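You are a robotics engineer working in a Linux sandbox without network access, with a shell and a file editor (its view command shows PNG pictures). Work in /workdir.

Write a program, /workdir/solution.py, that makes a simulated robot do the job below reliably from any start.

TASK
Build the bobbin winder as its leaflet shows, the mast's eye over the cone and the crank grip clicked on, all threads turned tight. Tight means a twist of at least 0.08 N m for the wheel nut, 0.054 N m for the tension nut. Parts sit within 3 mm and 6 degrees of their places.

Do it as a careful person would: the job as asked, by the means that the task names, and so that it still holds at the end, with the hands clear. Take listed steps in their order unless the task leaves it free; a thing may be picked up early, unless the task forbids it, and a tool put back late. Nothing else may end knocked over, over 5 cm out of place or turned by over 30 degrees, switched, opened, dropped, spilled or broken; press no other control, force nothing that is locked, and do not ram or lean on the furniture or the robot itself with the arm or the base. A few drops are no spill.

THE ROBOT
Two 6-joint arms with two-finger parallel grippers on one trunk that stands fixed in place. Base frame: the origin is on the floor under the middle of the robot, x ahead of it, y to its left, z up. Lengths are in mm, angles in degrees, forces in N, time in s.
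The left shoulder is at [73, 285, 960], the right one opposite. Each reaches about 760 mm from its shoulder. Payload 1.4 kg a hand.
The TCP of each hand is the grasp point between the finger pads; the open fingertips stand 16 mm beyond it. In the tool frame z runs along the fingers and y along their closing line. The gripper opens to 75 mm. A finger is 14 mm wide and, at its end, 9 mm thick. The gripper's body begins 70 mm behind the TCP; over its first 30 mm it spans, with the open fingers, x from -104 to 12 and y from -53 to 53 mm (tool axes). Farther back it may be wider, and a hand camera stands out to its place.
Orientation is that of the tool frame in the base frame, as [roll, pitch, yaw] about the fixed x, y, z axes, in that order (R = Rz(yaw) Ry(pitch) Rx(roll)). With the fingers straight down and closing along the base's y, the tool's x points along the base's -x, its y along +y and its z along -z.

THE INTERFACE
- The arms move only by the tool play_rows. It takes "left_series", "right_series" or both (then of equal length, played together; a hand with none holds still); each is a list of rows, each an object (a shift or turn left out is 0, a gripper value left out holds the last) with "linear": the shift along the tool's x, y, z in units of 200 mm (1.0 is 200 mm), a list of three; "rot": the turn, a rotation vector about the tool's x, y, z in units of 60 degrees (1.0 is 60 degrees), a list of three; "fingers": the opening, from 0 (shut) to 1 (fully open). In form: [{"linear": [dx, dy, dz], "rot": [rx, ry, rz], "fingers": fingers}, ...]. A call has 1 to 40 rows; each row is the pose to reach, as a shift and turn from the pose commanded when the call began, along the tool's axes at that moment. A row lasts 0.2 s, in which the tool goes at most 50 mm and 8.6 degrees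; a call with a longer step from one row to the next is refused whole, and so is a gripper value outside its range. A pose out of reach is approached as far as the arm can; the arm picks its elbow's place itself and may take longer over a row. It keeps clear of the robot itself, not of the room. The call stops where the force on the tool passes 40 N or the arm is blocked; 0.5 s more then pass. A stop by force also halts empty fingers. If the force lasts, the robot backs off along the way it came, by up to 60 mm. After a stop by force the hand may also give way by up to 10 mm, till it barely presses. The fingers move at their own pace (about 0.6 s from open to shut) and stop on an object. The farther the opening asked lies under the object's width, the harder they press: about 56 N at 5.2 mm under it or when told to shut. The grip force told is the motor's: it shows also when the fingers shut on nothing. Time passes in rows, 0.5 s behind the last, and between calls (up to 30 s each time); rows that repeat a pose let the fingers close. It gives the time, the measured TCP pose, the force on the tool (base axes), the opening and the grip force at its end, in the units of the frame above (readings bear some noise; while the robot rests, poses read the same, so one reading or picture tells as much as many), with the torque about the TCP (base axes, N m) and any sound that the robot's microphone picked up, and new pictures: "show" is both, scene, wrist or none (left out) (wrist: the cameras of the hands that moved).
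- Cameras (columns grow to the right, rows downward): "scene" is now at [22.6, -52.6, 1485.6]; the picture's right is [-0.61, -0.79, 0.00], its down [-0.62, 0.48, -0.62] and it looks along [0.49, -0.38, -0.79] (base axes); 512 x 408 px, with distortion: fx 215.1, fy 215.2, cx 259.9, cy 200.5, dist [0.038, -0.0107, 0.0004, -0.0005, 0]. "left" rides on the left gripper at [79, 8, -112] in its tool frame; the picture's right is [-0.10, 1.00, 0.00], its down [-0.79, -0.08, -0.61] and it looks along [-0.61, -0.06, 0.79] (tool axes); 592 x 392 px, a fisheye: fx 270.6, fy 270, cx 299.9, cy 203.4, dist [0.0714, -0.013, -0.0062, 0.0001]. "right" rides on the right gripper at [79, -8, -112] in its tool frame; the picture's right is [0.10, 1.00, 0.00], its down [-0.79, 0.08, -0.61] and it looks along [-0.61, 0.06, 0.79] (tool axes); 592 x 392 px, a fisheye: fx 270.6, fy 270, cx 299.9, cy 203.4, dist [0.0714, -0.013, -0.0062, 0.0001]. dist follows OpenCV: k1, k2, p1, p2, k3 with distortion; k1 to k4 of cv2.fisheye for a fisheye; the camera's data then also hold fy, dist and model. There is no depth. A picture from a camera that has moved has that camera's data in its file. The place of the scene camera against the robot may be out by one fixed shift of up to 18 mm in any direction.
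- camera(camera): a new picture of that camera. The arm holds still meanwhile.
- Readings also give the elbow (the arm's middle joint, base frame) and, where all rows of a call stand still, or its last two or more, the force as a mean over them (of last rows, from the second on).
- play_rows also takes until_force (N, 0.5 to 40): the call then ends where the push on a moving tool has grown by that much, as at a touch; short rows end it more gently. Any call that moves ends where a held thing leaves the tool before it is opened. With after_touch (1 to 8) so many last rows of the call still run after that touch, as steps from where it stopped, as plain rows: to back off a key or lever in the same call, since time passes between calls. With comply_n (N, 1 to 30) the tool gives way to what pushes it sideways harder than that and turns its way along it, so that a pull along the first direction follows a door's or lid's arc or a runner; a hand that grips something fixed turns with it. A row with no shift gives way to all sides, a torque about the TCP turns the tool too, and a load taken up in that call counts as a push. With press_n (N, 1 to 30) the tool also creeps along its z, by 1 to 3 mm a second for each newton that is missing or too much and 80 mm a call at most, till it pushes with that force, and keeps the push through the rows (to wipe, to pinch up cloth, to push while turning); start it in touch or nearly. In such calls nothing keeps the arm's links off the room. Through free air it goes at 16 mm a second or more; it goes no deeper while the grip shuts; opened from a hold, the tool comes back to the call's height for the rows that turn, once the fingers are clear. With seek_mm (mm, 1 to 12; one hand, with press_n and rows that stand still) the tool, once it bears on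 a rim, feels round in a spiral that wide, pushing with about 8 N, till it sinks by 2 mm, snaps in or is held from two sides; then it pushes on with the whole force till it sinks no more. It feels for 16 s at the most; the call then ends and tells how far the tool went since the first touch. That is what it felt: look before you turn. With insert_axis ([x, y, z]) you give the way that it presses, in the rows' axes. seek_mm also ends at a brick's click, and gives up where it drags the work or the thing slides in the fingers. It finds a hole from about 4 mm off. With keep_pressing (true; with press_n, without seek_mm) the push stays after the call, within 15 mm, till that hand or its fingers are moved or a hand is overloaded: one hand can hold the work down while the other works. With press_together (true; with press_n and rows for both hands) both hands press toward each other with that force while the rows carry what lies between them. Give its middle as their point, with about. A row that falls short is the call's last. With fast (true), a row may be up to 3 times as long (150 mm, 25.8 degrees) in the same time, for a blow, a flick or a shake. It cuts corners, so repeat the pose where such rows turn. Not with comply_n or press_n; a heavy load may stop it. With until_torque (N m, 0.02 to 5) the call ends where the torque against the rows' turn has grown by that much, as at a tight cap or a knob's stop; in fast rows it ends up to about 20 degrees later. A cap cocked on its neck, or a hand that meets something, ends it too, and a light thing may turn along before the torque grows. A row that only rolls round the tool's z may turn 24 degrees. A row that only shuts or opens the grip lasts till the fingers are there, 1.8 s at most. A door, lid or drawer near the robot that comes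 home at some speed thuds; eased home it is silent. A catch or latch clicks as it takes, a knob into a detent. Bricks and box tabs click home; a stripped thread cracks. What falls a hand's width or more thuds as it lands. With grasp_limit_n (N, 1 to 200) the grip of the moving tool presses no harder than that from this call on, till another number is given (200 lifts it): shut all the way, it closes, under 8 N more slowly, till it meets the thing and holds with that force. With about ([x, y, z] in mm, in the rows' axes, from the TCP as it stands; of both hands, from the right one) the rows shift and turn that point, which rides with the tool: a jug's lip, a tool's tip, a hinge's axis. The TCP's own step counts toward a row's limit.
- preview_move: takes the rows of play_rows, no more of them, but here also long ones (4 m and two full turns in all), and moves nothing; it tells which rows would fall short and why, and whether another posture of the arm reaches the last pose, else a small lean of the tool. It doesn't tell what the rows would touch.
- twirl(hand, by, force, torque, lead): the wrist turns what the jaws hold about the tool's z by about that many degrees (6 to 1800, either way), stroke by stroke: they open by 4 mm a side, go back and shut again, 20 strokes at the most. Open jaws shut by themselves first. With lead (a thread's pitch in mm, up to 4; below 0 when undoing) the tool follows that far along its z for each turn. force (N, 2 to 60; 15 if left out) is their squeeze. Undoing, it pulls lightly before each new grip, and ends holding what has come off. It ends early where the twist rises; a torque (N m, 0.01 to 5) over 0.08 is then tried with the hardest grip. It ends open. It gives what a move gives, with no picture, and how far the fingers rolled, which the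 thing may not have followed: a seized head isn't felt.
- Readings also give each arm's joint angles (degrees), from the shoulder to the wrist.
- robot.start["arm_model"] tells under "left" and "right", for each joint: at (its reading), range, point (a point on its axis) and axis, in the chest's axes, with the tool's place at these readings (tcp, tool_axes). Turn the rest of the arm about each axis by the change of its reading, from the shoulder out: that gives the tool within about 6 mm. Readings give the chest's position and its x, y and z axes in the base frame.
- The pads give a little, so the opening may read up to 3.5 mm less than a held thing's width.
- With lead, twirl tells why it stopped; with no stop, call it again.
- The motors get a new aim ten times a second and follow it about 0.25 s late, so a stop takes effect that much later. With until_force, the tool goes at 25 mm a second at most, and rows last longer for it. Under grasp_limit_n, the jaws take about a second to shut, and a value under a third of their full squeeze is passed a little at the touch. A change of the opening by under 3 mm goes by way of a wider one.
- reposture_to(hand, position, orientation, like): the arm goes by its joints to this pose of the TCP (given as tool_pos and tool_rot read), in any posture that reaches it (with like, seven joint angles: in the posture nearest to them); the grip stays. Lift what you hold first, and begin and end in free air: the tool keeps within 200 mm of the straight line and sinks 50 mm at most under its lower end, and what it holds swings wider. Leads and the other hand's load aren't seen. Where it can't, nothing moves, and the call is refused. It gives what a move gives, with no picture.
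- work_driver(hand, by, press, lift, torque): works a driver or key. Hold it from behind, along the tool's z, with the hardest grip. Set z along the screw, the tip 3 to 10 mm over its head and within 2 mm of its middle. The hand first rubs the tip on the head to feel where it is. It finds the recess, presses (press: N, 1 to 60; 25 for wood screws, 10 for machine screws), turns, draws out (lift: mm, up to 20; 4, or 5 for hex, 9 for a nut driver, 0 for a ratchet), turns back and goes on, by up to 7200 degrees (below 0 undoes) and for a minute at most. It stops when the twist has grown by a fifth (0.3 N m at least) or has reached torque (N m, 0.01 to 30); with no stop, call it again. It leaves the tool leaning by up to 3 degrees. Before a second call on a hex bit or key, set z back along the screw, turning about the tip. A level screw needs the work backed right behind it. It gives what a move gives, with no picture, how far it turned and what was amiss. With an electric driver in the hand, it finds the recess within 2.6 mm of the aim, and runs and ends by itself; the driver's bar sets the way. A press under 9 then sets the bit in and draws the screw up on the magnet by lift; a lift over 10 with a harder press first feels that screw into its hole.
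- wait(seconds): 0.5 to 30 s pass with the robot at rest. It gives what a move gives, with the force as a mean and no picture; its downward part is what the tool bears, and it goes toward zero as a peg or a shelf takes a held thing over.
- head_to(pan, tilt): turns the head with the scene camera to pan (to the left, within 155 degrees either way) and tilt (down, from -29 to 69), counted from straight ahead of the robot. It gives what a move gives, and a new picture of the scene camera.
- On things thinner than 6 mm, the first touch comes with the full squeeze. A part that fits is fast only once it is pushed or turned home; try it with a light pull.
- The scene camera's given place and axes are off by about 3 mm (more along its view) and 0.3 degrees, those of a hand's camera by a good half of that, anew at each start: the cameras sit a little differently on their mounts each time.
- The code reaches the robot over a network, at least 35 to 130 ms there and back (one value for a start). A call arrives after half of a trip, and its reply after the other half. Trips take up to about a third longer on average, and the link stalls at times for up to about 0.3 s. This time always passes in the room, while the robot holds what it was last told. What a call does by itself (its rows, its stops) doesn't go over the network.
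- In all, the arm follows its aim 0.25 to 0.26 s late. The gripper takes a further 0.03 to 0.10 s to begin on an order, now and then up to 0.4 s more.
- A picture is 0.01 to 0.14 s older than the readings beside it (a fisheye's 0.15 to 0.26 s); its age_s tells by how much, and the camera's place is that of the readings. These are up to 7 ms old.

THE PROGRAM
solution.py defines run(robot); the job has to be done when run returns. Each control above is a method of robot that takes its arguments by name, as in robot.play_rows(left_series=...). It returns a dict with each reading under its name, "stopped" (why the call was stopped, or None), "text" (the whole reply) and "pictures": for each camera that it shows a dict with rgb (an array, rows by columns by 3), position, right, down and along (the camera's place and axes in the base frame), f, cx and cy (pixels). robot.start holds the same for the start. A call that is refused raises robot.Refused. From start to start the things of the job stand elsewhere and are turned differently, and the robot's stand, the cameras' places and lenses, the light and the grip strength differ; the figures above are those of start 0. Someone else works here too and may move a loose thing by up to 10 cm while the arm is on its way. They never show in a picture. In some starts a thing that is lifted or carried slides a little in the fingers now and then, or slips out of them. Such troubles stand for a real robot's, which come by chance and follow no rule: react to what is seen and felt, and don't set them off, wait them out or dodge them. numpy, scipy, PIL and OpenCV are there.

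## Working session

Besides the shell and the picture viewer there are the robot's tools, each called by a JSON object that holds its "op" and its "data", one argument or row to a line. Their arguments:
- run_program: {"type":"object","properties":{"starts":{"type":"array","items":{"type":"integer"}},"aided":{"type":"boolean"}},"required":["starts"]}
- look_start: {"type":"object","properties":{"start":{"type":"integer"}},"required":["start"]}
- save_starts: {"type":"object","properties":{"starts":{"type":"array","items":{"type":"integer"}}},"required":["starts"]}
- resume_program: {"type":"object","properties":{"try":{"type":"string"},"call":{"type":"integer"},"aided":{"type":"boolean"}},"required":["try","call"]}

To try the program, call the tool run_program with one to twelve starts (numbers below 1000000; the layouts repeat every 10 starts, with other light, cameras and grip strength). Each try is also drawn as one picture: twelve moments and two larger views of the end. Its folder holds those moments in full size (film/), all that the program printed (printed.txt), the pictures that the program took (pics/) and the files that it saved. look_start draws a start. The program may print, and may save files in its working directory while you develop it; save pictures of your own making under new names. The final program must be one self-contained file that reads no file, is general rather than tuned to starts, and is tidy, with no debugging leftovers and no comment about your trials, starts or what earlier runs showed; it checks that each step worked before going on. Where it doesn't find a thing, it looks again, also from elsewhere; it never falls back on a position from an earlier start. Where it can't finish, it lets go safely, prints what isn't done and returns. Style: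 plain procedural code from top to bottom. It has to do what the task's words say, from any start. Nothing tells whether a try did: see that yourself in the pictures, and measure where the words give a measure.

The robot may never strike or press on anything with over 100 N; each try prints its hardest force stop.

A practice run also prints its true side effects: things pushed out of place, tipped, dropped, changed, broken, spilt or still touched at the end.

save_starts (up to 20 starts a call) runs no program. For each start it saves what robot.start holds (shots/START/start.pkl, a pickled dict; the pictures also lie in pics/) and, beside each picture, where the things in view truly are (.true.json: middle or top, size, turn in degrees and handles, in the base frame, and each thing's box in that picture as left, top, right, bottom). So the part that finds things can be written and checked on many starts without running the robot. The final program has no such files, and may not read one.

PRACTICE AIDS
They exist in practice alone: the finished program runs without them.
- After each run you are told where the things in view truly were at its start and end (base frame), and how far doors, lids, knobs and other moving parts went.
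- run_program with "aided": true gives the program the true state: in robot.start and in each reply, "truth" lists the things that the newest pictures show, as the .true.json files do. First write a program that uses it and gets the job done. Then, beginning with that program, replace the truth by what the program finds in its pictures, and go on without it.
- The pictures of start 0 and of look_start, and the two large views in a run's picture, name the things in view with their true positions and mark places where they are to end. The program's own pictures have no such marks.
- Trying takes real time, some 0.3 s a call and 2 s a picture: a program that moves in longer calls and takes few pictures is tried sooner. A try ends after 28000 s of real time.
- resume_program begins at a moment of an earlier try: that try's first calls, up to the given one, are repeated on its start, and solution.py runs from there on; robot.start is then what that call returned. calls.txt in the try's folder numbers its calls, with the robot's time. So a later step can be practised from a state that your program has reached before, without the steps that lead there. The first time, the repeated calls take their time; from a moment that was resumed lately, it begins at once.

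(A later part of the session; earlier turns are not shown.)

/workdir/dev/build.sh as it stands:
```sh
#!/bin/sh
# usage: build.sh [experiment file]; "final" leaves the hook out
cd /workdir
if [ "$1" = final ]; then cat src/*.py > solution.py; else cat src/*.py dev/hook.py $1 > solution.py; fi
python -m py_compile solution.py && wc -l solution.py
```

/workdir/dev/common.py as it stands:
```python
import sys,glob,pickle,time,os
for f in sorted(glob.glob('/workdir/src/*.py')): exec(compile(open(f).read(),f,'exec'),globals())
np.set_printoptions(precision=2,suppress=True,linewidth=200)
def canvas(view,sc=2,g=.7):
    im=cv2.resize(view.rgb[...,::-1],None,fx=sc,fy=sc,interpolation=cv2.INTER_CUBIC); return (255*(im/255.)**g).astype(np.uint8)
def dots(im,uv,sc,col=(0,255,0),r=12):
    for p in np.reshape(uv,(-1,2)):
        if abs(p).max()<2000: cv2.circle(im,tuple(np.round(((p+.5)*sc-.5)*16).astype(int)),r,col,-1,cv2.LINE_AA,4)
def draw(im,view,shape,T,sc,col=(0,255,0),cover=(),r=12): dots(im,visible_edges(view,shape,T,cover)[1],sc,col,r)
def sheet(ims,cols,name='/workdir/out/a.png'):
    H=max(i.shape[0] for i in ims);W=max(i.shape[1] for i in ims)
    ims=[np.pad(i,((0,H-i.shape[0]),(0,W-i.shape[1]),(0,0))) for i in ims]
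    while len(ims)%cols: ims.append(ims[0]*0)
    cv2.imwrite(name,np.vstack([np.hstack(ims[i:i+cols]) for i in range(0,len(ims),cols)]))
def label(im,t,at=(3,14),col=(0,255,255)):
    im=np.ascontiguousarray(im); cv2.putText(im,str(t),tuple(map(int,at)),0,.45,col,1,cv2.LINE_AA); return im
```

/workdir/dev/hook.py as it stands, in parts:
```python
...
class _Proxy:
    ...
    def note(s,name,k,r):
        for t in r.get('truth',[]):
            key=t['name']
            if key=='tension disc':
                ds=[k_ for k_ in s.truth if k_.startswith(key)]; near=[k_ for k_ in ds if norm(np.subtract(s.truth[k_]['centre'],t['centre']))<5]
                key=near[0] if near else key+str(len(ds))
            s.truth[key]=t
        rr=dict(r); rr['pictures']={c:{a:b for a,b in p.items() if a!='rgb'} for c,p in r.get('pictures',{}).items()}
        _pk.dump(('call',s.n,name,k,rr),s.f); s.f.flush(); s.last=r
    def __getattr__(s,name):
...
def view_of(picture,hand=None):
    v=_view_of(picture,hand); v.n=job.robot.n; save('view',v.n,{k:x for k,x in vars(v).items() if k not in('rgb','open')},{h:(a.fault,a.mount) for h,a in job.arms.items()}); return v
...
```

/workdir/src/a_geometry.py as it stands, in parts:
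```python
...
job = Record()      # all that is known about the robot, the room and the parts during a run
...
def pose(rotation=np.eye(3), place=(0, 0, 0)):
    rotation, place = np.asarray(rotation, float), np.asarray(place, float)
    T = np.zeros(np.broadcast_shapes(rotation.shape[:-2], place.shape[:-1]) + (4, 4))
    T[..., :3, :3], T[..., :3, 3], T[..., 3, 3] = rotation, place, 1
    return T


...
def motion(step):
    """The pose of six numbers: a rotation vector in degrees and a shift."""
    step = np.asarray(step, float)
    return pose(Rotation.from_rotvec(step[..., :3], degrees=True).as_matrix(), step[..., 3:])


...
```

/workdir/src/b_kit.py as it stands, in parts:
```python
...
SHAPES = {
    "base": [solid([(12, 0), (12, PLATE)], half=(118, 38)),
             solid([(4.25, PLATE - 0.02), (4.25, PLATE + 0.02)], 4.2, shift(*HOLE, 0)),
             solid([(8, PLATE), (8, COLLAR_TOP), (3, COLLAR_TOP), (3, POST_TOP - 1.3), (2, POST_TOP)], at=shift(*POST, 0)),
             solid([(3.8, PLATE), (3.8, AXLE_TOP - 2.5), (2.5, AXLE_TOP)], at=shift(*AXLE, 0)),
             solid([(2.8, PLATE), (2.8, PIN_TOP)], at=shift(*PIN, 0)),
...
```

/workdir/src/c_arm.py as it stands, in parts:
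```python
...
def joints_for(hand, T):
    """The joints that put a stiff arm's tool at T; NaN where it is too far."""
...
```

{"op": "run_program", "data": {
  "starts": [20,21,23,24],
  "aided": true
}}

```text
start 20: the program crashed; ended at 17 s after 7 calls; force stops 0; side effects: none; picture: runs/008_start20/film.png
truly, at the start (base frame, mm): winder base middle [572.0, -241.0, 772.0], turned -82.0 degrees; thrust washer middle [402.0, -104.0, 755.0], turned -80.0 degrees; drive wheel middle [468.0, -608.0, 753.0], turned 116.0 degrees; winder spindle middle [496.0, -476.0, 758.0], turned 66.0 degrees; rubber tyre middle [407.0, -299.0, 744.0], turned -126.0 degrees; plastic bobbin middle [342.0, -234.0, 746.0], turned -16.0 degrees; tension disc middle [412.0, -163.0, 755.0], turned -80.0 degrees; tension disc middle [422.0, -222.0, 755.0], turned -80.0 degrees; tension spring middle [383.0, -387.0, 748.0], turned 47.0 degrees; cone rod middle [589.0, -444.0, 788.0], turned -81.0 degrees; cone seat middle [356.0, -513.0, 754.0], turned 75.0 degrees; winding cone middle [280.0, -401.0, 788.0], turned 39.0 degrees; thread mast middle [524.0, -548.0, 748.0], turned 77.0 degrees; wheel nut middle [424.0, -436.0, 745.0], turned 25.0 degrees; crank grip middle [459.0, -349.0, 757.0], turned 119.0 degrees; tension nut middle [296.0, -256.0, 745.0], turned -93.0 degrees
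truly, at the end (base frame, mm): winder base middle [572.0, -241.0, 772.0], turned -82.0 degrees; thrust washer middle [402.0, -104.0, 755.0], turned -80.0 degrees; drive wheel middle [468.0, -608.0, 753.0], turned 116.0 degrees; winder spindle middle [496.0, -476.0, 758.0], turned 66.0 degrees; rubber tyre middle [407.0, -299.0, 744.0], turned -126.0 degrees; plastic bobbin middle [342.0, -234.0, 746.0], turned -16.0 degrees; tension disc middle [412.0, -163.0, 755.0], turned -80.0 degrees; tension disc middle [422.0, -222.0, 755.0], turned -80.0 degrees; tension spring middle [383.0, -387.0, 748.0], turned 47.0 degrees; cone rod middle [589.0, -444.0, 788.0], turned -81.0 degrees; cone seat middle [356.0, -513.0, 754.0], turned 75.0 degrees; winding cone middle [280.0, -401.0, 788.0], turned 39.0 degrees; thread mast middle [524.0, -548.0, 748.0], turned 77.0 degrees; wheel nut middle [424.0, -436.0, 745.0], turned 25.0 degrees; crank grip middle [459.0, -349.0, 757.0], turned 119.0 degrees; tension nut middle [296.0, -256.0, 745.0], turned -93.0 degrees
Traceback (most recent call last):
  File "solution.py", line 1088, in run
    try: (globals().get('main') or _run)(p)
         ~~~~~~~~~~~~~~~~~~~~~~~~~~~~~~~^^^
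  File "solution.py", line 1117, in main
    wake(robot); views=survey_room()
                       ~~~~~~~~~~~^^
  File "solution.py", line 968, in survey_room
    views += calibrate_arm(hand)
             ~~~~~~~~~~~~~^^^^^^
  File "solution.py", line 919, in calibrate_arm
    view = look(hand)
  File "solution.py", line 563, in look
    return view_of(call("camera", camera=hand)["pictures"][hand], hand)
                   ~~~~^^^^^^^^^^^^^^^^^^^^^^^
  File "solution.py", line 373, in call
    return note_readings(getattr(job.robot, control)(**arguments))
  File "solution.py", line 362, in note_readings
    T = pose(Rotation.from_euler("xyz", reply[hand + "_tool_rot"], degrees=True).as_matrix(), reply[hand + "_tool_pos"])
                                        ~~~~~^^^^^^^^^^^^^^^^^^^^
KeyError: 'left_tool_rot'

During handling of the above exception, another exception occurred:

Traceback (most recent call last):
  File "solution.py", line 1089, in run
    except Exception: log(_tb.format_exc()); print(_tb.format_exc()[-400:])
                      ~~~^^^^^^^^^^^^^^^^^^
  File "solution.py", line 1067, in log
    with open('log.txt','a') as f: f.write(f'[{job.robot.n} {job.robot.last["clock"]:.0f}] {t}\n')
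                                                             ~~~~~~~~~~~~~~^^^^^^^^^
KeyError: 'clock'

start 21: the program crashed; ended at 16 s after 7 calls; force stops 0; side effects: none; picture: runs/008_start21/film.png
truly, at the start (base frame, mm): winder base middle [465.0, 166.0, 772.0], turned -33.0 degrees; thrust washer middle [266.0, 175.0, 755.0], turned -42.0 degrees; drive wheel middle [453.0, -85.0, 753.0], turned 125.0 degrees; winder spindle middle [250.0, 81.0, 758.0], turned 180.0 degrees; rubber tyre middle [396.0, 36.0, 744.0], turned -114.0 degrees; plastic bobbin middle [206.0, 208.0, 746.0], turned 58.0 degrees; tension disc middle [311.0, 135.0, 755.0], turned -42.0 degrees; tension disc middle [355.0, 95.0, 755.0], turned -42.0 degrees; tension spring middle [320.0, -62.0, 748.0], turned -120.0 degrees; cone rod middle [642.0, -20.0, 788.0], turned -44.0 degrees; cone seat middle [618.0, -129.0, 754.0], turned 120.0 degrees; winding cone middle [496.0, -254.0, 788.0], turned 149.0 degrees; thread mast middle [513.0, -150.0, 765.0], turned 40.0 degrees; wheel nut middle [368.0, -47.0, 745.0], turned 169.0 degrees; crank grip middle [211.0, 11.0, 757.0], turned -85.0 degrees; tension nut middle [292.0, -10.0, 745.0], turned 162.0 degrees
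truly, at the end (base frame, mm): winder base middle [465.0, 166.0, 772.0], turned -33.0 degrees; thrust washer middle [266.0, 175.0, 755.0], turned -42.0 degrees; drive wheel middle [453.0, -85.0, 753.0], turned 125.0 degrees; winder spindle middle [250.0, 81.0, 758.0], turned 180.0 degrees; rubber tyre middle [396.0, 36.0, 744.0], turned -114.0 degrees; plastic bobbin middle [206.0, 208.0, 746.0], turned 58.0 degrees; tension disc middle [311.0, 135.0, 755.0], turned -42.0 degrees; tension disc middle [355.0, 95.0, 755.0], turned -42.0 degrees; tension spring middle [320.0, -62.0, 748.0], turned -120.0 degrees; cone rod middle [642.0, -20.0, 788.0], turned -44.0 degrees; cone seat middle [618.0, -129.0, 754.0], turned 120.0 degrees; winding cone middle [496.0, -254.0, 788.0], turned 149.0 degrees; thread mast middle [513.0, -150.0, 765.0], turned 40.0 degrees; wheel nut middle [368.0, -47.0, 745.0], turned 169.0 degrees; crank grip middle [211.0, 11.0, 757.0], turned -85.0 degrees; tension nut middle [292.0, -10.0, 745.0], turned 162.0 degrees
Traceback (most recent call last):
  File "solution.py", line 1088, in run
    try: (globals().get('main') or _run)(p)
         ~~~~~~~~~~~~~~~~~~~~~~~~~~~~~~~^^^
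  File "solution.py", line 1117, in main
    wake(robot); views=survey_room()
                       ~~~~~~~~~~~^^
  File "solution.py", line 968, in survey_room
    views += calibrate_arm(hand)
             ~~~~~~~~~~~~~^^^^^^
  File "solution.py", line 919, in calibrate_arm
    view = look(hand)
  File "solution.py", line 563, in look
    return view_of(call("camera", camera=hand)["pictures"][hand], hand)
                   ~~~~^^^^^^^^^^^^^^^^^^^^^^^
  File "solution.py", line 373, in call
    return note_readings(getattr(job.robot, control)(**arguments))
  File "solution.py", line 362, in note_readings
    T = pose(Rotation.from_euler("xyz", reply[hand + "_tool_rot"], degrees=True).as_matrix(), reply[hand + "_tool_pos"])
                                        ~~~~~^^^^^^^^^^^^^^^^^^^^
KeyError: 'left_tool_rot'

During handling of the above exception, another exception occurred:

Traceback (most recent call last):
  File "solution.py", line 1089, in run
    except Exception: log(_tb.format_exc()); print(_tb.format_exc()[-400:])
                      ~~~^^^^^^^^^^^^^^^^^^
  File "solution.py", line 1067, in log
    with open('log.txt','a') as f: f.write(f'[{job.robot.n} {job.robot.last["clock"]:.0f}] {t}\n')
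                                                             ~~~~~~~~~~~~~~^^^^^^^^^
KeyError: 'clock'

start 23: the program crashed; ended at 15 s after 7 calls; force stops 0; side effects: none; picture: runs/008_start23/film.png
truly, at the start (base frame, mm): winder base middle [487.0, -197.0, 772.0], turned -90.0 degrees; thrust washer middle [340.0, -14.0, 755.0], turned -81.0 degrees; drive wheel middle [343.0, -314.0, 753.0], turned -98.0 degrees; winder spindle middle [208.0, -16.0, 758.0], turned 98.0 degrees; rubber tyre middle [215.0, -149.0, 744.0], turned 131.0 degrees; plastic bobbin middle [262.0, -315.0, 746.0], turned 50.0 degrees; tension disc middle [349.0, -73.0, 755.0], turned -81.0 degrees; tension disc middle [358.0, -133.0, 755.0], turned -81.0 degrees; tension spring middle [247.0, -240.0, 748.0], turned 157.0 degrees; cone rod middle [490.0, -403.0, 788.0], turned -89.0 degrees; cone seat middle [313.0, -211.0, 754.0], turned 174.0 degrees; winding cone middle [288.0, -473.0, 788.0], turned 137.0 degrees; thread mast middle [428.0, -465.0, 748.0], turned -136.0 degrees; wheel nut middle [352.0, 73.0, 745.0], turned -74.0 degrees; crank grip middle [474.0, -4.0, 757.0], turned 34.0 degrees; tension nut middle [213.0, -345.0, 745.0], turned 145.0 degrees
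truly, at the end (base frame, mm): winder base middle [487.0, -197.0, 772.0], turned -90.0 degrees; thrust washer middle [340.0, -14.0, 755.0], turned -81.0 degrees; drive wheel middle [343.0, -314.0, 753.0], turned -98.0 degrees; winder spindle middle [208.0, -16.0, 758.0], turned 98.0 degrees; rubber tyre middle [215.0, -149.0, 744.0], turned 131.0 degrees; plastic bobbin middle [262.0, -315.0, 746.0], turned 50.0 degrees; tension disc middle [349.0, -73.0, 755.0], turned -81.0 degrees; tension disc middle [358.0, -133.0, 755.0], turned -81.0 degrees; tension spring middle [247.0, -240.0, 748.0], turned 157.0 degrees; cone rod middle [490.0, -403.0, 788.0], turned -89.0 degrees; cone seat middle [313.0, -211.0, 754.0], turned 174.0 degrees; winding cone middle [288.0, -473.0, 788.0], turned 137.0 degrees; thread mast middle [428.0, -465.0, 748.0], turned -136.0 degrees; wheel nut middle [352.0, 73.0, 745.0], turned -74.0 degrees; crank grip middle [474.0, -4.0, 757.0], turned 34.0 degrees; tension nut middle [213.0, -345.0, 745.0], turned 145.0 degrees
Traceback (most recent call last):
  File "solution.py", line 1088, in run
    try: (globals().get('main') or _run)(p)
         ~~~~~~~~~~~~~~~~~~~~~~~~~~~~~~~^^^
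  File "solution.py", line 1117, in main
    wake(robot); views=survey_room()
                       ~~~~~~~~~~~^^
  File "solution.py", line 968, in survey_room
    views += calibrate_arm(hand)
             ~~~~~~~~~~~~~^^^^^^
  File "solution.py", line 919, in calibrate_arm
    view = look(hand)
  File "solution.py", line 563, in look
    return view_of(call("camera", camera=hand)["pictures"][hand], hand)
                   ~~~~^^^^^^^^^^^^^^^^^^^^^^^
  File "solution.py", line 373, in call
    return note_readings(getattr(job.robot, control)(**arguments))
  File "solution.py", line 362, in note_readings
    T = pose(Rotation.from_euler("xyz", reply[hand + "_tool_rot"], degrees=True).as_matrix(), reply[hand + "_tool_pos"])
                                        ~~~~~^^^^^^^^^^^^^^^^^^^^
KeyError: 'left_tool_rot'

During handling of the above exception, another exception occurred:

Traceback (most recent call last):
  File "solution.py", line 1089, in run
    except Exception: log(_tb.format_exc()); print(_tb.format_exc()[-400:])
                      ~~~^^^^^^^^^^^^^^^^^^
  File "solution.py", line 1067, in log
    with open('log.txt','a') as f: f.write(f'[{job.robot.n} {job.robot.last["clock"]:.0f}] {t}\n')
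                                                             ~~~~~~~~~~~~~~^^^^^^^^^
KeyError: 'clock'

start 24: the program crashed; ended at 16 s after 7 calls; force stops 0; side effects: none; picture: runs/008_start24/film.png
truly, at the start (base frame, mm): winder base middle [552.0, 203.0, 772.0], turned -48.0 degrees; thrust washer middle [338.0, 206.0, 755.0], turned -45.0 degrees; drive wheel middle [575.0, -41.0, 753.0], turned 77.0 degrees; winder spindle middle [356.0, 59.0, 758.0], turned -127.0 degrees; rubber tyre middle [393.0, 295.0, 744.0], turned -150.0 degrees; plastic bobbin middle [313.0, 82.0, 746.0], turned 162.0 degrees; tension disc middle [380.0, 163.0, 755.0], turned -45.0 degrees; tension disc middle [423.0, 121.0, 755.0], turned -45.0 degrees; tension spring middle [551.0, -161.0, 748.0], turned -141.0 degrees; cone rod middle [681.0, 81.0, 788.0], turned -39.0 degrees; cone seat middle [497.0, 51.0, 754.0], turned 132.0 degrees; winding cone middle [619.0, -138.0, 788.0], turned 131.0 degrees; thread mast middle [664.0, -70.0, 749.0], turned 81.0 degrees; wheel nut middle [258.0, 188.0, 745.0], turned 70.0 degrees; crank grip middle [430.0, 194.0, 757.0], turned -174.0 degrees; tension nut middle [663.0, 16.0, 745.0], turned -163.0 degrees
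truly, at the end (base frame, mm): winder base middle [552.0, 203.0, 772.0], turned -48.0 degrees; thrust washer middle [338.0, 206.0, 755.0], turned -45.0 degrees; drive wheel middle [575.0, -41.0, 753.0], turned 77.0 degrees; winder spindle middle [356.0, 59.0, 758.0], turned -127.0 degrees; rubber tyre middle [393.0, 295.0, 744.0], turned -150.0 degrees; plastic bobbin middle [313.0, 82.0, 746.0], turned 162.0 degrees; tension disc middle [380.0, 163.0, 755.0], turned -45.0 degrees; tension disc middle [423.0, 121.0, 755.0], turned -45.0 degrees; tension spring middle [551.0, -161.0, 748.0], turned -141.0 degrees; cone rod middle [681.0, 81.0, 788.0], turned -39.0 degrees; cone seat middle [497.0, 51.0, 754.0], turned 132.0 degrees; winding cone middle [619.0, -138.0, 788.0], turned 131.0 degrees; thread mast middle [664.0, -70.0, 749.0], turned 81.0 degrees; wheel nut middle [258.0, 188.0, 745.0], turned 70.0 degrees; crank grip middle [430.0, 194.0, 757.0], turned -174.0 degrees; tension nut middle [663.0, 16.0, 745.0], turned -163.0 degrees
Traceback (most recent call last):
  File "solution.py", line 1088, in run
    try: (globals().get('main') or _run)(p)
         ~~~~~~~~~~~~~~~~~~~~~~~~~~~~~~~^^^
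  File "solution.py", line 1117, in main
    wake(robot); views=survey_room()
                       ~~~~~~~~~~~^^
  File "solution.py", line 968, in survey_room
    views += calibrate_arm(hand)
             ~~~~~~~~~~~~~^^^^^^
  File "solution.py", line 919, in calibrate_arm
    view = look(hand)
  File "solution.py", line 563, in look
    return view_of(call("camera", camera=hand)["pictures"][hand], hand)
                   ~~~~^^^^^^^^^^^^^^^^^^^^^^^
  File "solution.py", line 373, in call
    return note_readings(getattr(job.robot, control)(**arguments))
  File "solution.py", line 362, in note_readings
    T = pose(Rotation.from_euler("xyz", reply[hand + "_tool_rot"], degrees=True).as_matrix(), reply[hand + "_tool_pos"])
                                        ~~~~~^^^^^^^^^^^^^^^^^^^^
KeyError: 'left_tool_rot'

During handling of the above exception, another exception occurred:

Traceback (most recent call last):
  File "solution.py", line 1089, in run
    except Exception: log(_tb.format_exc()); print(_tb.format_exc()[-400:])
                      ~~~^^^^^^^^^^^^^^^^^^
  File "solution.py", line 1067, in log
    with open('log.txt','a') as f: f.write(f'[{job.robot.n} {job.robot.last["clock"]:.0f}] {t}\n')
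                                                             ~~~~~~~~~~~~~~^^^^^^^^^
KeyError: 'clock'
```

```bash
cd /workdir; sed -i 's/view_of(call("camera", camera=hand)\["pictures"\]\[hand\], hand)/view_of(job.robot.camera(camera=hand)["pictures"][hand], hand)/' src/d_see.py; sed -i "s/s.f.flush(); s.last=r/s.f.flush(); s.last=r if 'clock' in r else s.last/" dev/hook.py; dev/build.sh dev/exp1.py; rm -rf runs/008*
```

```text
1131 solution.py
```

{"op": "run_program", "data": {
  "starts": [23],
  "aided": true
}}

```text
start 23: the program ran to its end; ended at 268 s after 191 calls; force stops 0; side effects: none; picture: runs/009_start23/film.png
truly, at the start (base frame, mm): winder base middle [487.0, -197.0, 772.0], turned -90.0 degrees; thrust washer middle [340.0, -14.0, 755.0], turned -81.0 degrees; drive wheel middle [343.0, -314.0, 753.0], turned -98.0 degrees; winder spindle middle [208.0, -16.0, 758.0], turned 98.0 degrees; rubber tyre middle [215.0, -149.0, 744.0], turned 131.0 degrees; plastic bobbin middle [262.0, -315.0, 746.0], turned 50.0 degrees; tension disc middle [349.0, -73.0, 755.0], turned -81.0 degrees; tension disc middle [358.0, -133.0, 755.0], turned -81.0 degrees; tension spring middle [247.0, -240.0, 748.0], turned 157.0 degrees; cone rod middle [490.0, -403.0, 788.0], turned -89.0 degrees; cone seat middle [313.0, -211.0, 754.0], turned 174.0 degrees; winding cone middle [288.0, -473.0, 788.0], turned 137.0 degrees; thread mast middle [428.0, -465.0, 748.0], turned -136.0 degrees; wheel nut middle [352.0, 73.0, 745.0], turned -74.0 degrees; crank grip middle [474.0, -4.0, 757.0], turned 34.0 degrees; tension nut middle [213.0, -345.0, 745.0], turned 145.0 degrees
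truly, at the end (base frame, mm): winder base middle [487.0, -197.0, 772.0], turned -90.0 degrees; thrust washer middle [487.0, -249.0, 763.0], turned -124.0 degrees; drive wheel middle [343.0, -314.0, 753.0], turned -98.0 degrees; winder spindle middle [208.0, -16.0, 758.0], turned 98.0 degrees; rubber tyre middle [215.0, -149.0, 744.0], turned 131.0 degrees; plastic bobbin middle [262.0, -315.0, 746.0], turned 50.0 degrees; tension disc middle [343.0, -71.0, 753.0], turned -61.0 degrees; tension disc middle [482.0, -164.0, 763.0], turned -89.0 degrees; tension spring middle [494.0, -126.0, 766.0], turned 107.0 degrees; cone rod middle [490.0, -403.0, 788.0], turned -89.0 degrees; cone seat middle [313.0, -211.0, 754.0], turned 174.0 degrees; winding cone middle [288.0, -473.0, 788.0], turned 137.0 degrees; thread mast middle [428.0, -465.0, 748.0], turned -136.0 degrees; wheel nut middle [352.0, 73.0, 745.0], turned -74.0 degrees; crank grip middle [474.0, -4.0, 757.0], turned 34.0 degrees; tension nut middle [213.0, -345.0, 745.0], turned 145.0 degrees
washer True; disc2 True; spring False;
```

```bash
cd /workdir; ls runs | tail -2; cat runs/$(ls runs | tail -1)/log.txt
```

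```text
007_start3
009_start23
[31 64] left [ 0.97  0.02 -0.21  0.57 -1.9  -2.38  0.03 -0.1   0.27 -0.07  0.15 -0.52] 3 6
[31 64] right [-2.38 -0.06 -0.02  0.52 -0.95  1.81 -0.05  0.09 -0.15 -0.58  0.7   0.09] 6 6
[31 64] base off [ 0.    0.   -2.53 23.05  2.56  0.  ]
[31 64] CHECKPOINT survey
[31 64] washer namespace(cost=np.float64(0.05631966871936157), hand='right', tilt=np.float64(0.0), take=np.float64(45.60735300480953), put=np.float64(3.8068668864644253))
[41 80] width 21.0 16.2 [-0.04  0.01  0.06  0.38  0.    0.13]
[43 84] hover err [ 0.94  2.41 32.73] lean 2.11 scores 0.6 0.52 base d [ 0.15 -0.   -0.13  0.05  0.06 -0.15] hand d [ 0.03  2.49  0.   -0.36  0.21 -0.37] F [-0.8 -0.2  0.1]
[49 91] near err [-2.85 -1.22  1.04] lean 0.81 scores 0.64 0.56 base d [ 0.28 -0.05 -0.16 -0.38  0.63  0.11] hand d [ 0.11  1.39 -0.   -0.34 -0.19 -0.18] F [ 0.   0.4 -0.3]
[53 95] near err [-1.2  -0.97  1.13] lean 0.34 scores 0.65 0.51 base d [ 0.18 -0.05 -0.12 -0.59  0.29 -0.16] hand d [-0.02  1.13 -0.   -0.25 -0.21 -0.21] F [-0.6 -0.5 -0.7]
[57 99] near err [ 0.19 -0.36  3.48] lean 0.45 scores 0.62 0.41 base d [ 0.17 -0.06 -0.08 -0.99  0.27  0.06] hand d [-0.04  1.45 -0.   -0.29 -0.07 -0.16] F [-1.2 -0.4  0. ]
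[60 101] near err [-0.26  0.13  3.81] lean 0.65 scores 0.65 0.46 base d [ 0.18 -0.05 -0.12 -0.85  0.42  0.2 ] hand d [-0.08  1.92  0.   -0.23 -0.06 -0.13] F [ 1.  -0.5  0.2]
[61 103] down 0 [-0.05  0.31 -0.15] [ 0.6 -0.6  0.3]
[62 105] down -3 [ 0.09  0.24 -1.22] [0.9 0.2 2.5]
[63 106] down -8 [ 1.88  0.35 -3.43] [-1.4  0.2 -0.4]
[64 106] in err [ 1.92  0.26 -2.88] lean 1.17 scores 0.64 0.48 base d [ 0.18 -0.01 -0.12 -0.93  0.36 -0.32] hand d [-0.04  1.33 -0.   -0.26 -0.11 -0.13] F [-1.4  0.2 -0.4]
[64 106] inserted True
[67 110] after 0.55 [52.1  -0.02 19.03]
[67 110] CHECKPOINT washer
[67 110] disc namespace(cost=np.float64(0.0), hand='right', tilt=np.float64(0.0), take=np.float64(38.148469781765066), put=np.float64(14.651118207431061))
[80 133] width 0.0 1.8 [ 0.38 -0.48  0.01  2.8   0.    1.26]
[81 134] disc2 namespace(cost=np.float64(0.0), hand='right', tilt=np.float64(0.0), take=np.float64(29.266387363636966), put=np.float64(14.651118207431061))
[93 150] width 24.9 16.3 [ 0.31  0.04 -0.19 -0.99  0.   -0.52]
[95 153] hover err [ 0.36  1.43 31.93] lean 2.05 scores 0.64 0.41 base d [-0.04  0.19 -0.17 -0.14  0.01 -0.27] hand d [-0.07 -1.84 -0.    0.31  0.07  0.27] F [-0.6 -0.8  0. ]
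[101 160] near err [ 0.04 -0.11  4.  ] lean 1.29 scores 0.64 0.44 base d [-0.36  0.18 -0.17 -0.3   0.27 -0.39] hand d [ 0.13 -2.69 -0.    0.12  0.15  0.23] F [1.1 1.  3.3]
[102 162] down 0 [ 0.27 -0.13  3.7 ] [-0.2 -0.8  3.7]
[103 164] down -3 [0.68 0.14 2.6 ] [0.3 0.  4.2]
[104 167] down -8 [ 5.38  0.01 -8.3 ] [ 0.9  0.6 -0.2]
[105 167] in err [ 6.32 -0.56 -8.55] lean 2.15 scores 0.61 0.41 base d [-0.36  0.17 -0.11 -0.35 -0.58 -0.28] hand d [ 0.06  0.7   0.    0.25 -0.12  0.1 ] F [ 0.9  0.6 -0.2]
[105 167] inserted True
[108 170] after 0.35 [-25.8  -24.15  33.17]
[108 170] CHECKPOINT disc2
[108 170] spring namespace(cost=np.float64(7.699638795288044), hand='right', tilt=np.float64(0.0), take=np.float64(57.78913002894751), put=np.float64(14.666109671089286))
[120 187] width 10.6 20.1 [-0.08  0.31  0.02 -0.65  0.   -0.09]
[122 190] hover err [ 0.85  1.65 31.64] lean 0.93 scores 0.63 0.41 base d [-0.16  0.11 -0.12  0.28 -0.2  -0.27] hand d [ 0.15  1.27  0.   -0.06 -0.18 -0.02] F [-0.6  0.  -0.2]
[128 197] near err [0.62 0.38 1.91] lean 1.53 scores 0.68 0.61 base d [-0.2   0.18 -0.08 -0.34  0.34  0.43] hand d [ 0.04  0.05  0.    0.45 -0.25 -0.01] F [1.8 0.9 0.1]
[132 201] near err [0.63 0.06 2.92] lean 0.4 scores 0.69 0.54 base d [-0.34  0.14 -0.12 -0.19 -0.22  0.33] hand d [ 0.14  0.43  0.    0.32 -0.3   0.  ] F [0.9 0.6 0.5]
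[136 204] near err [-0.06 -0.18  3.4 ] lean 0.74 scores 0.66 0.53 base d [-0.24  0.13 -0.1   0.02  0.29  0.44] hand d [ 0.09 -0.19  0.    0.52 -0.24  0.01] F [ 0.6  0.3 -0.6]
[137 206] down 0 [0.33 0.27 3.36] [-0.1 -0.8  0. ]
[138 208] down -3 [ 0.42 -0.43  0.59] [-0.5  0.1  1.5]
[139 211] down -10 [ 0.48 -0.2   0.29] [0.9 1.2 4.9]
[140 211] in err [-0.11 -0.62  0.74] lean 0.3 scores 0.67 0.41 base d [-0.36  0.21 -0.04 -0.53  0.06 -0.14] hand d [ 0.05  0.43 -0.   -0.05 -0.21 -0.04] F [0.9 1.2 4.9]
[146 217] near err [ 0.16 -0.14  3.06] lean 0.55 scores 0.65 0.44 base d [-0.41  0.02 -0.16  0.22 -0.21  0.25] hand d [ 0.13 -0.2   0.    0.35 -0.3  -0.09] F [-0.8  0.   0.7]
[147 219] down 0 [0.45 1.14 0.61] [-1.7  0.4 -0.1]
[148 221] down -3 [1.45 0.64 0.22] [0.5 0.2 2.9]
[149 223] down -10 [ 1.5   0.67 -0.07] [0.3 0.6 5.5]
[150 223] in err [1.11 0.96 0.64] lean 0.46 scores 0.69 0.45 base d [-0.38  0.09 -0.16  0.22  0.24 -0.37] hand d [ 0.07 -0.41 -0.    0.34 -0.2   0.  ] F [0.3 0.6 5.5]
[156 230] near err [-1.87  0.02  0.57] lean 0.95 scores 0.66 0.45 base d [-0.25  0.17 -0.08 -0.67 -0.16  0.23] hand d [-0.05  0.5   0.   -0.25 -0.11 -0.07] F [ 1.2 -0.1 -0.2]
[160 233] near err [0.64 0.72 3.31] lean 0.58 scores 0.65 0.44 base d [-0.38  0.19 -0.18  0.17  0.02  0.26] hand d [ 0.12 -0.1  -0.    0.09 -0.19 -0.04] F [ 0.9  0.6 -0.1]
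[164 237] near err [ 0.13 -0.02  3.33] lean 0.07 scores 0.67 0.46 base d [-0.44  0.13 -0.13  0.19 -0.08  0.04] hand d [ 0.17 -0.13 -0.    0.07 -0.31 -0.04] F [-1.1  0.7  0. ]
[165 239] down 0 [ 0.72 -0.41  0.74] [ 0.5 -0.1  1. ]
[166 240] down -3 [0.84 0.1  0.63] [1.7 0.3 3.1]
[167 243] down -10 [ 0.9  -0.2   0.25] [1.3 0.6 4.9]
[168 243] in err [ 0.76 -0.34  0.67] lean 0.3 scores 0.66 0.45 base d [-0.37  0.15 -0.12 -0.08  0.26 -0.37] hand d [ 0.08 -0.13  0.    0.26 -0.29 -0.05] F [1.3 0.6 4.9]
[174 249] near err [-1.37  0.06  1.24] lean 0.23 scores 0.67 0.47 base d [-0.34  0.16 -0.12 -0.16 -0.02  0.35] hand d [ 0.1  -0.11 -0.    0.09 -0.28 -0.05] F [ 0.5 -0.8  0.2]
[178 253] near err [-1.21  0.11  1.26] lean 0.38 scores 0.64 0.43 base d [-0.31  0.14 -0.07 -0.43 -0.17  0.42] hand d [ 0.06  0.03 -0.   -0.02 -0.21 -0.09] F [ 1.1  0.7 -0.1]
[180 254] near err [0.55 0.2  2.99] lean 0.49 scores 0.66 0.49 base d [-0.36  0.19 -0.04 -0.49 -0.28  0.36] hand d [ 0.06 -0.45  0.    0.36 -0.1  -0.07] F [ 0.2  0.3 -1.2]
[184 258] near err [ 0.05 -0.93  3.31] lean 0.43 scores 0.67 0.48 base d [-0.35  0.1  -0.03 -0.16 -0.43  0.32] hand d [ 0.09 -0.32  0.    0.14 -0.21 -0.06] F [-0.4 -0.2  1.4]
[185 260] down 0 [0.02 0.36 0.49] [0.5 0.7 0.6]
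[186 262] down -3 [0.12 0.14 0.19] [-0.3 -0.2  2.6]
[187 264] down -10 [ 0.24  0.4  -0.11] [-0.3  0.7  5.9]
[188 264] in err [-0.16  0.35  0.62] lean 0.36 scores 0.67 0.49 base d [-0.35  0.29 -0.05 -0.55  0.07 -0.52] hand d [ 0.1  -0.46  0.    0.29 -0.23 -0.07] F [-0.3  0.7  5.9]
[188 264] inserted False
[191 267] after 0.36 [-25.6  -23.94  39.67]
[191 267] CHECKPOINT spring
[191 267] END cpu 18.6
```

```bash
cd /workdir; cat >> dev/common.py <<'E'
def load(run):
    run=sorted(glob.glob(f'/workdir/runs/{run}*'))[-1]; out=[]
    with open(run+'/calls.pkl','rb') as f:
        while True:
            try: out.append(pickle.load(f))
            except Exception: break
    return run,out
def get_view(run,L,n,hand=None):
    v=[e for e in L if e[0]=='view' and e[1]==n and (hand is None or e[2]['hand']==hand)][-1]; d=v[2]; cam=d['hand'] or 'scene'
    off=int(open(run+'/offset').read()) if os.path.exists(run+'/offset') else 0
    pic=dict([e for e in L if e[0]=='call' and e[1]==n][0][4]['pictures'][cam]); pic['rgb']=cv2.imread(f'{run}/pics/{n+off:03d}_{cam}.png')[...,::-1].copy()
    job.arms={h:Record(fault=f,mount=m,q=d.get('q'),play=d.get('play'),width=d.get('width'),holds=None) for h,(f,m) in v[3].items()}
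    view=view_of(pic,d['hand']); view.n=n; return view
def reading(r,h): return pose(Rotation.from_euler('xyz',r[h+'_tool_rot'],degrees=True).as_matrix(),r[h+'_tool_pos'])
E
cat > dev/fits.py <<'E'
# usage: fits.py run zoom(0=whole) n n n ... : overlays of logged fits
exec(open('/workdir/dev/common.py').read())
run,L=load(sys.argv[1]); zoom=float(sys.argv[2]); ims=[]
ns=[]
for a in sys.argv[3:]:
    if '-' in a: lo,hi=map(int,a.split('-')); ns+=[e[1] for e in L if e[0]=='view' and lo<=e[1]<=hi]
    else: ns.append(int(a))
for n in ns:
    v=get_view(run,L,n); sc=zoom or 1; im=canvas(v,sc); txt=str(n)
    for e in L:
        if e[0]=='fit' and e[1]==n:
            sh=SHAPES[e[2]] if isinstance(e[2],str) else e[2]; v.T=e[7]
            if os.environ.get('RAW') is None: draw(im,v,sh,e[4],sc,(0,255,0) if e[2]=='base' else (0,0,255),e[8],9 if sc<3 else 14)
            txt+=f' {e[2] if isinstance(e[2],str) else "?"} {e[5]:.2f}'
    if zoom:
        w,h=int(230/zoom),int(200/zoom); cy=int(os.environ.get('CY',160)); im=im[int(max(cy-h,0)*sc):int((cy+h)*sc),int((300-w)*sc):int((300+w)*sc)]
    else: im=im[:330]
    ims.append(label(im[::-1,::-1],txt[:70]))
sheet(ims,4 if zoom else 3)
E
python dev/fits.py 009 0 5-31
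cat > dev/joints.py <<'E'
exec(open('/workdir/dev/common.py').read())
run,L=load(sys.argv[1]); h=sys.argv[2]; lo,hi=int(sys.argv[3]),int(sys.argv[4]); aim=None; pq=pa=None
for e in L:
    if e[0]!='call' or 'clock' not in e[4]: continue
    _,n,name,k,r=e; T=reading(r,h)
    if name=='reposture_to' and k['hand']==h: aim=pose(Rotation.from_euler('xyz',k['orientation'],degrees=True).as_matrix(),k['position'])
    if aim is None: continue
    if h+'_series' in k: row=k[h+'_series'][-1]; aim=aim@motion(np.r_[np.array(row.get('rot',[0,0,0]))*60,np.array(row.get('linear',[0,0,0]))*200])
    if r['stopped']: aim=T
    q=joints_for(h,T); a=joints_for(h,aim)
    if lo<=n<=hi: print(n,len(k.get(h+'_series',[])),'daim',a-pa,'dq',q-pq,'lag',a-q,r[h+'_wrist_force'])
    pq,pa=q,a
E
python dev/joints.py 009 right 44 63; python dev/joints.py 009 right 169 187
```

```text
44 6 daim [-0.39 -1.63  7.99 -8.96  0.81  0.92] dq [-0.43 -0.78  7.36 -8.29  0.55  0.63] lag [-0.14 -0.43  0.16 -0.16  0.14  0.24] [0.4, 0.4, -0.1]
45 4 daim [ 0.23  0.29  0.62 -1.02 -0.82 -0.75] dq [ 0.08 -0.06  0.77 -1.2  -0.32 -0.28] lag [ 0.01 -0.08  0.01  0.03 -0.36 -0.23] [1.2, 0.0, 0.6]
46 3 daim [ 0.04  0.28 -0.59  0.63  0.5   0.52] dq [ 0.01  0.06 -0.26  0.6   0.22  0.19] lag [ 0.04  0.15 -0.33  0.06 -0.08  0.09] [-0.2, 0.6, -0.8]
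47 3 daim [ 0.04 -0.2   0.55 -0.85 -0.63 -0.61] dq [ 0.    0.02  0.04 -0.46 -0.22 -0.3 ] lag [ 0.07 -0.07  0.18 -0.32 -0.49 -0.22] [-0.1, -0.4, -0.1]
48 3 daim [ 0.04 -0.1   0.07  0.47  0.52  0.68] dq [ 0.08 -0.06  0.77 -0.31  0.02  0.22] lag [ 0.03 -0.11 -0.53  0.46  0.01  0.24] [0.0, 0.4, -0.3]
50 3 daim [ 0.26  1.7  -3.52  2.5  -0.53 -0.71] dq [ 0.12  0.68 -2.98  2.21 -0.21 -0.12] lag [ 0.16  0.91 -1.07  0.75 -0.31 -0.34] [-1.1, -0.1, -0.1]
51 3 daim [ 0.09  0.73 -0.1   0.27  0.68 -0.06] dq [ 0.13  1.15 -0.62  0.46  0.23 -0.13] lag [ 0.12  0.49 -0.54  0.56  0.14 -0.27] [0.1, -0.4, -0.1]
52 3 daim [-0.5  -0.93  0.97 -0.63 -0.62  0.59] dq [-0.27 -0.24  0.85 -0.4  -0.29  0.17] lag [-0.12 -0.2  -0.43  0.33 -0.19  0.15] [-0.6, -0.5, -0.7]
54 3 daim [ 0.06  0.55 -1.13  1.02  0.88 -0.6 ] dq [-0.04 -0.1  -0.89  0.86  0.59 -0.26] lag [-0.02  0.46 -0.66  0.49  0.1  -0.18] [-0.5, 0.2, 0.0]
55 3 daim [ 0.09  0.17  0.64 -0.72 -0.79  0.71] dq [-0.03  0.28  0.   -0.17 -0.29  0.43] lag [ 0.1   0.34 -0.03 -0.06 -0.41  0.1 ] [-0.6, 0.5, -0.7]
56 3 daim [ 0.35 -0.62  0.2  -0.11  0.48 -0.76] dq [ 0.26  0.1  -0.23  0.23 -0.   -0.36] lag [ 0.19 -0.38  0.4  -0.4   0.07 -0.31] [-1.2, -0.4, 0.0]
58 3 daim [-0.02 -0.57  0.99 -0.87  0.14  0.61] dq [ 0.01 -0.3   1.   -1.01  0.09  0.09] lag [ 0.17 -0.66  0.39 -0.27  0.12  0.21] [0.4, -0.1, -0.1]
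59 3 daim [ 0.01 -0.27 -0.29  0.58 -0.44 -0.27] dq [ 0.08 -0.18 -0.26  0.45 -0.2  -0.08] lag [ 0.09 -0.75  0.36 -0.13 -0.12  0.02] [1.0, -0.5, 0.2]
61 5 daim [-0.48 -0.34  1.73 -2.17  0.63  0.38] dq [-0.28 -0.44  1.65 -1.92  0.29  0.38] lag [-0.11 -0.65  0.43 -0.38  0.23  0.03] [0.6, -0.6, 0.3]
62 4 daim [ 0.05  0.75  0.26 -0.51 -0.54 -0.52] dq [ 0.   -0.22  0.63 -0.71 -0.12 -0.4 ] lag [-0.07  0.31  0.07 -0.18 -0.19 -0.08] [0.9, 0.2, 2.5]
63 7 daim [ 0.03  0.42 -0.02 -0.84  0.39  0.52] dq [ 0.03  0.39 -0.23 -0.36  0.1   0.27] lag [-0.07  0.34  0.28 -0.66  0.1   0.17] [-1.4, 0.2, -0.4]
169 3 daim [-0.01 -1.67 -2.45  3.62  0.45  0.19] dq [ 0.03 -0.14 -1.57  2.3   0.22 -0.03] lag [-0.05 -0.33  0.24 -0.42  0.08  0.24] [-1.4, 0.1, -0.7]
170 4 daim [ 0.    0.59  1.5  -1.9  -0.62  0.17] dq [-0.1   0.1   1.28 -1.88 -0.22  0.1 ] lag [ 0.04  0.15  0.45 -0.44 -0.32  0.3 ] [0.9, -0.2, -0.6]
171 3 daim [ 0.07 -0.34 -0.67  0.85  0.68  0.07] dq [ 0.06 -0.04 -0.03  0.37  0.21  0.14] lag [ 0.05 -0.15 -0.19  0.04  0.15  0.23] [0.3, 0.0, 0.0]
172 3 daim [ 0.02  0.19 -0.2  -0.01 -0.61 -0.6 ] dq [ 0.11  0.04 -0.5   0.07 -0.41 -0.31] lag [-0.04  0.    0.12 -0.04 -0.05 -0.06] [-1.8, 0.4, -0.1]
173 3 daim [ 0.02 -0.18  0.75 -0.29  0.88  0.75] dq [ 0.04 -0.14  0.92 -0.39  0.51  0.46] lag [-0.06 -0.04 -0.06  0.06  0.32  0.23] [0.5, -0.8, 0.2]
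175 3 daim [ 0.14  0.2  -1.05  0.75 -0.73 -0.78] dq [ 0.   -0.05 -0.29  0.34 -0.2  -0.5 ] lag [ 0.09  0.21 -0.81  0.48 -0.21 -0.05] [-0.4, -0.1, 0.0]
176 3 daim [ 0.06  0.22 -0.31  0.1   0.33  0.77] dq [ 0.1   0.28 -1.24  0.57 -0.01  0.4 ] lag [0.05 0.14 0.12 0.01 0.14 0.32] [-0.2, 0.1, -0.6]
177 3 daim [-0.24 -0.71  1.37 -0.91  0.09 -0.67] dq [-0.11 -0.08  1.24 -0.67  0.02 -0.29] lag [-0.07 -0.48  0.24 -0.22  0.22 -0.07] [1.1, 0.7, -0.1]
179 3 daim [ 0.01 -0.3  -0.47  0.09  0.12  0.63] dq [-0.05 -0.27  0.01 -0.15  0.09  0.35] lag [-0.02 -0.52 -0.25  0.01  0.25  0.22] [0.2, 0.3, -1.2]
181 3 daim [-0.06  0.93 -0.84  1.2  -0.41 -0.74] dq [ 0.06  0.11 -0.52  0.61 -0.19 -0.36] lag [-0.14  0.3  -0.57  0.61  0.02 -0.17] [0.1, -1.3, -0.3]
182 3 daim [-0.04  0.32 -0.3   0.27  0.6   0.66] dq [-0.09  0.21 -0.53  0.6   0.61  0.29] lag [-0.08  0.41 -0.33  0.27  0.02  0.2 ] [-1.3, 0.3, 0.2]
183 3 daim [-0.04  0.11  0.67 -0.77 -1.   -0.67] dq [-0.01  0.16  0.21 -0.35 -0.9  -0.39] lag [-0.11  0.36  0.13 -0.16 -0.08 -0.08] [-0.4, -0.2, 1.4]
185 5 daim [-0.02 -0.08  0.69 -0.87  0.95  0.75] dq [ 0.01  0.05  0.56 -0.72  0.49  0.39] lag [-0.13  0.23  0.26 -0.31  0.38  0.28] [0.5, 0.7, 0.6]
186 5 daim [ 0.01  0.32  0.33 -0.54 -0.54 -0.52] dq [ 0.02  0.05 -0.01 -0.03 -0.1  -0.12] lag [-0.15  0.5   0.61 -0.82 -0.06 -0.12] [-0.3, -0.2, 2.6]
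187 9 daim [ 0.06  0.5   0.73 -1.23  0.3   0.17] dq [-0.08 -0.2   0.39 -0.4   0.19  0.08] lag [-0.    1.2   0.94 -1.65  0.05 -0.03] [-0.3, 0.7, 5.9][ WARN:0@0.613] global loadsave.cpp:275 findDecoder imread_('/workdir/runs/009_start23/pics/005_scene.png'): can't open/read file: check file path/integrity
Traceback (most recent call last):
  File "/workdir/dev/fits.py", line 9, in <module>
    v=get_view(run,L,n); sc=zoom or 1; im=canvas(v,sc); txt=str(n)
  File "<string>", line 27, in get_view
TypeError: 'NoneType' object is not subscriptable
```

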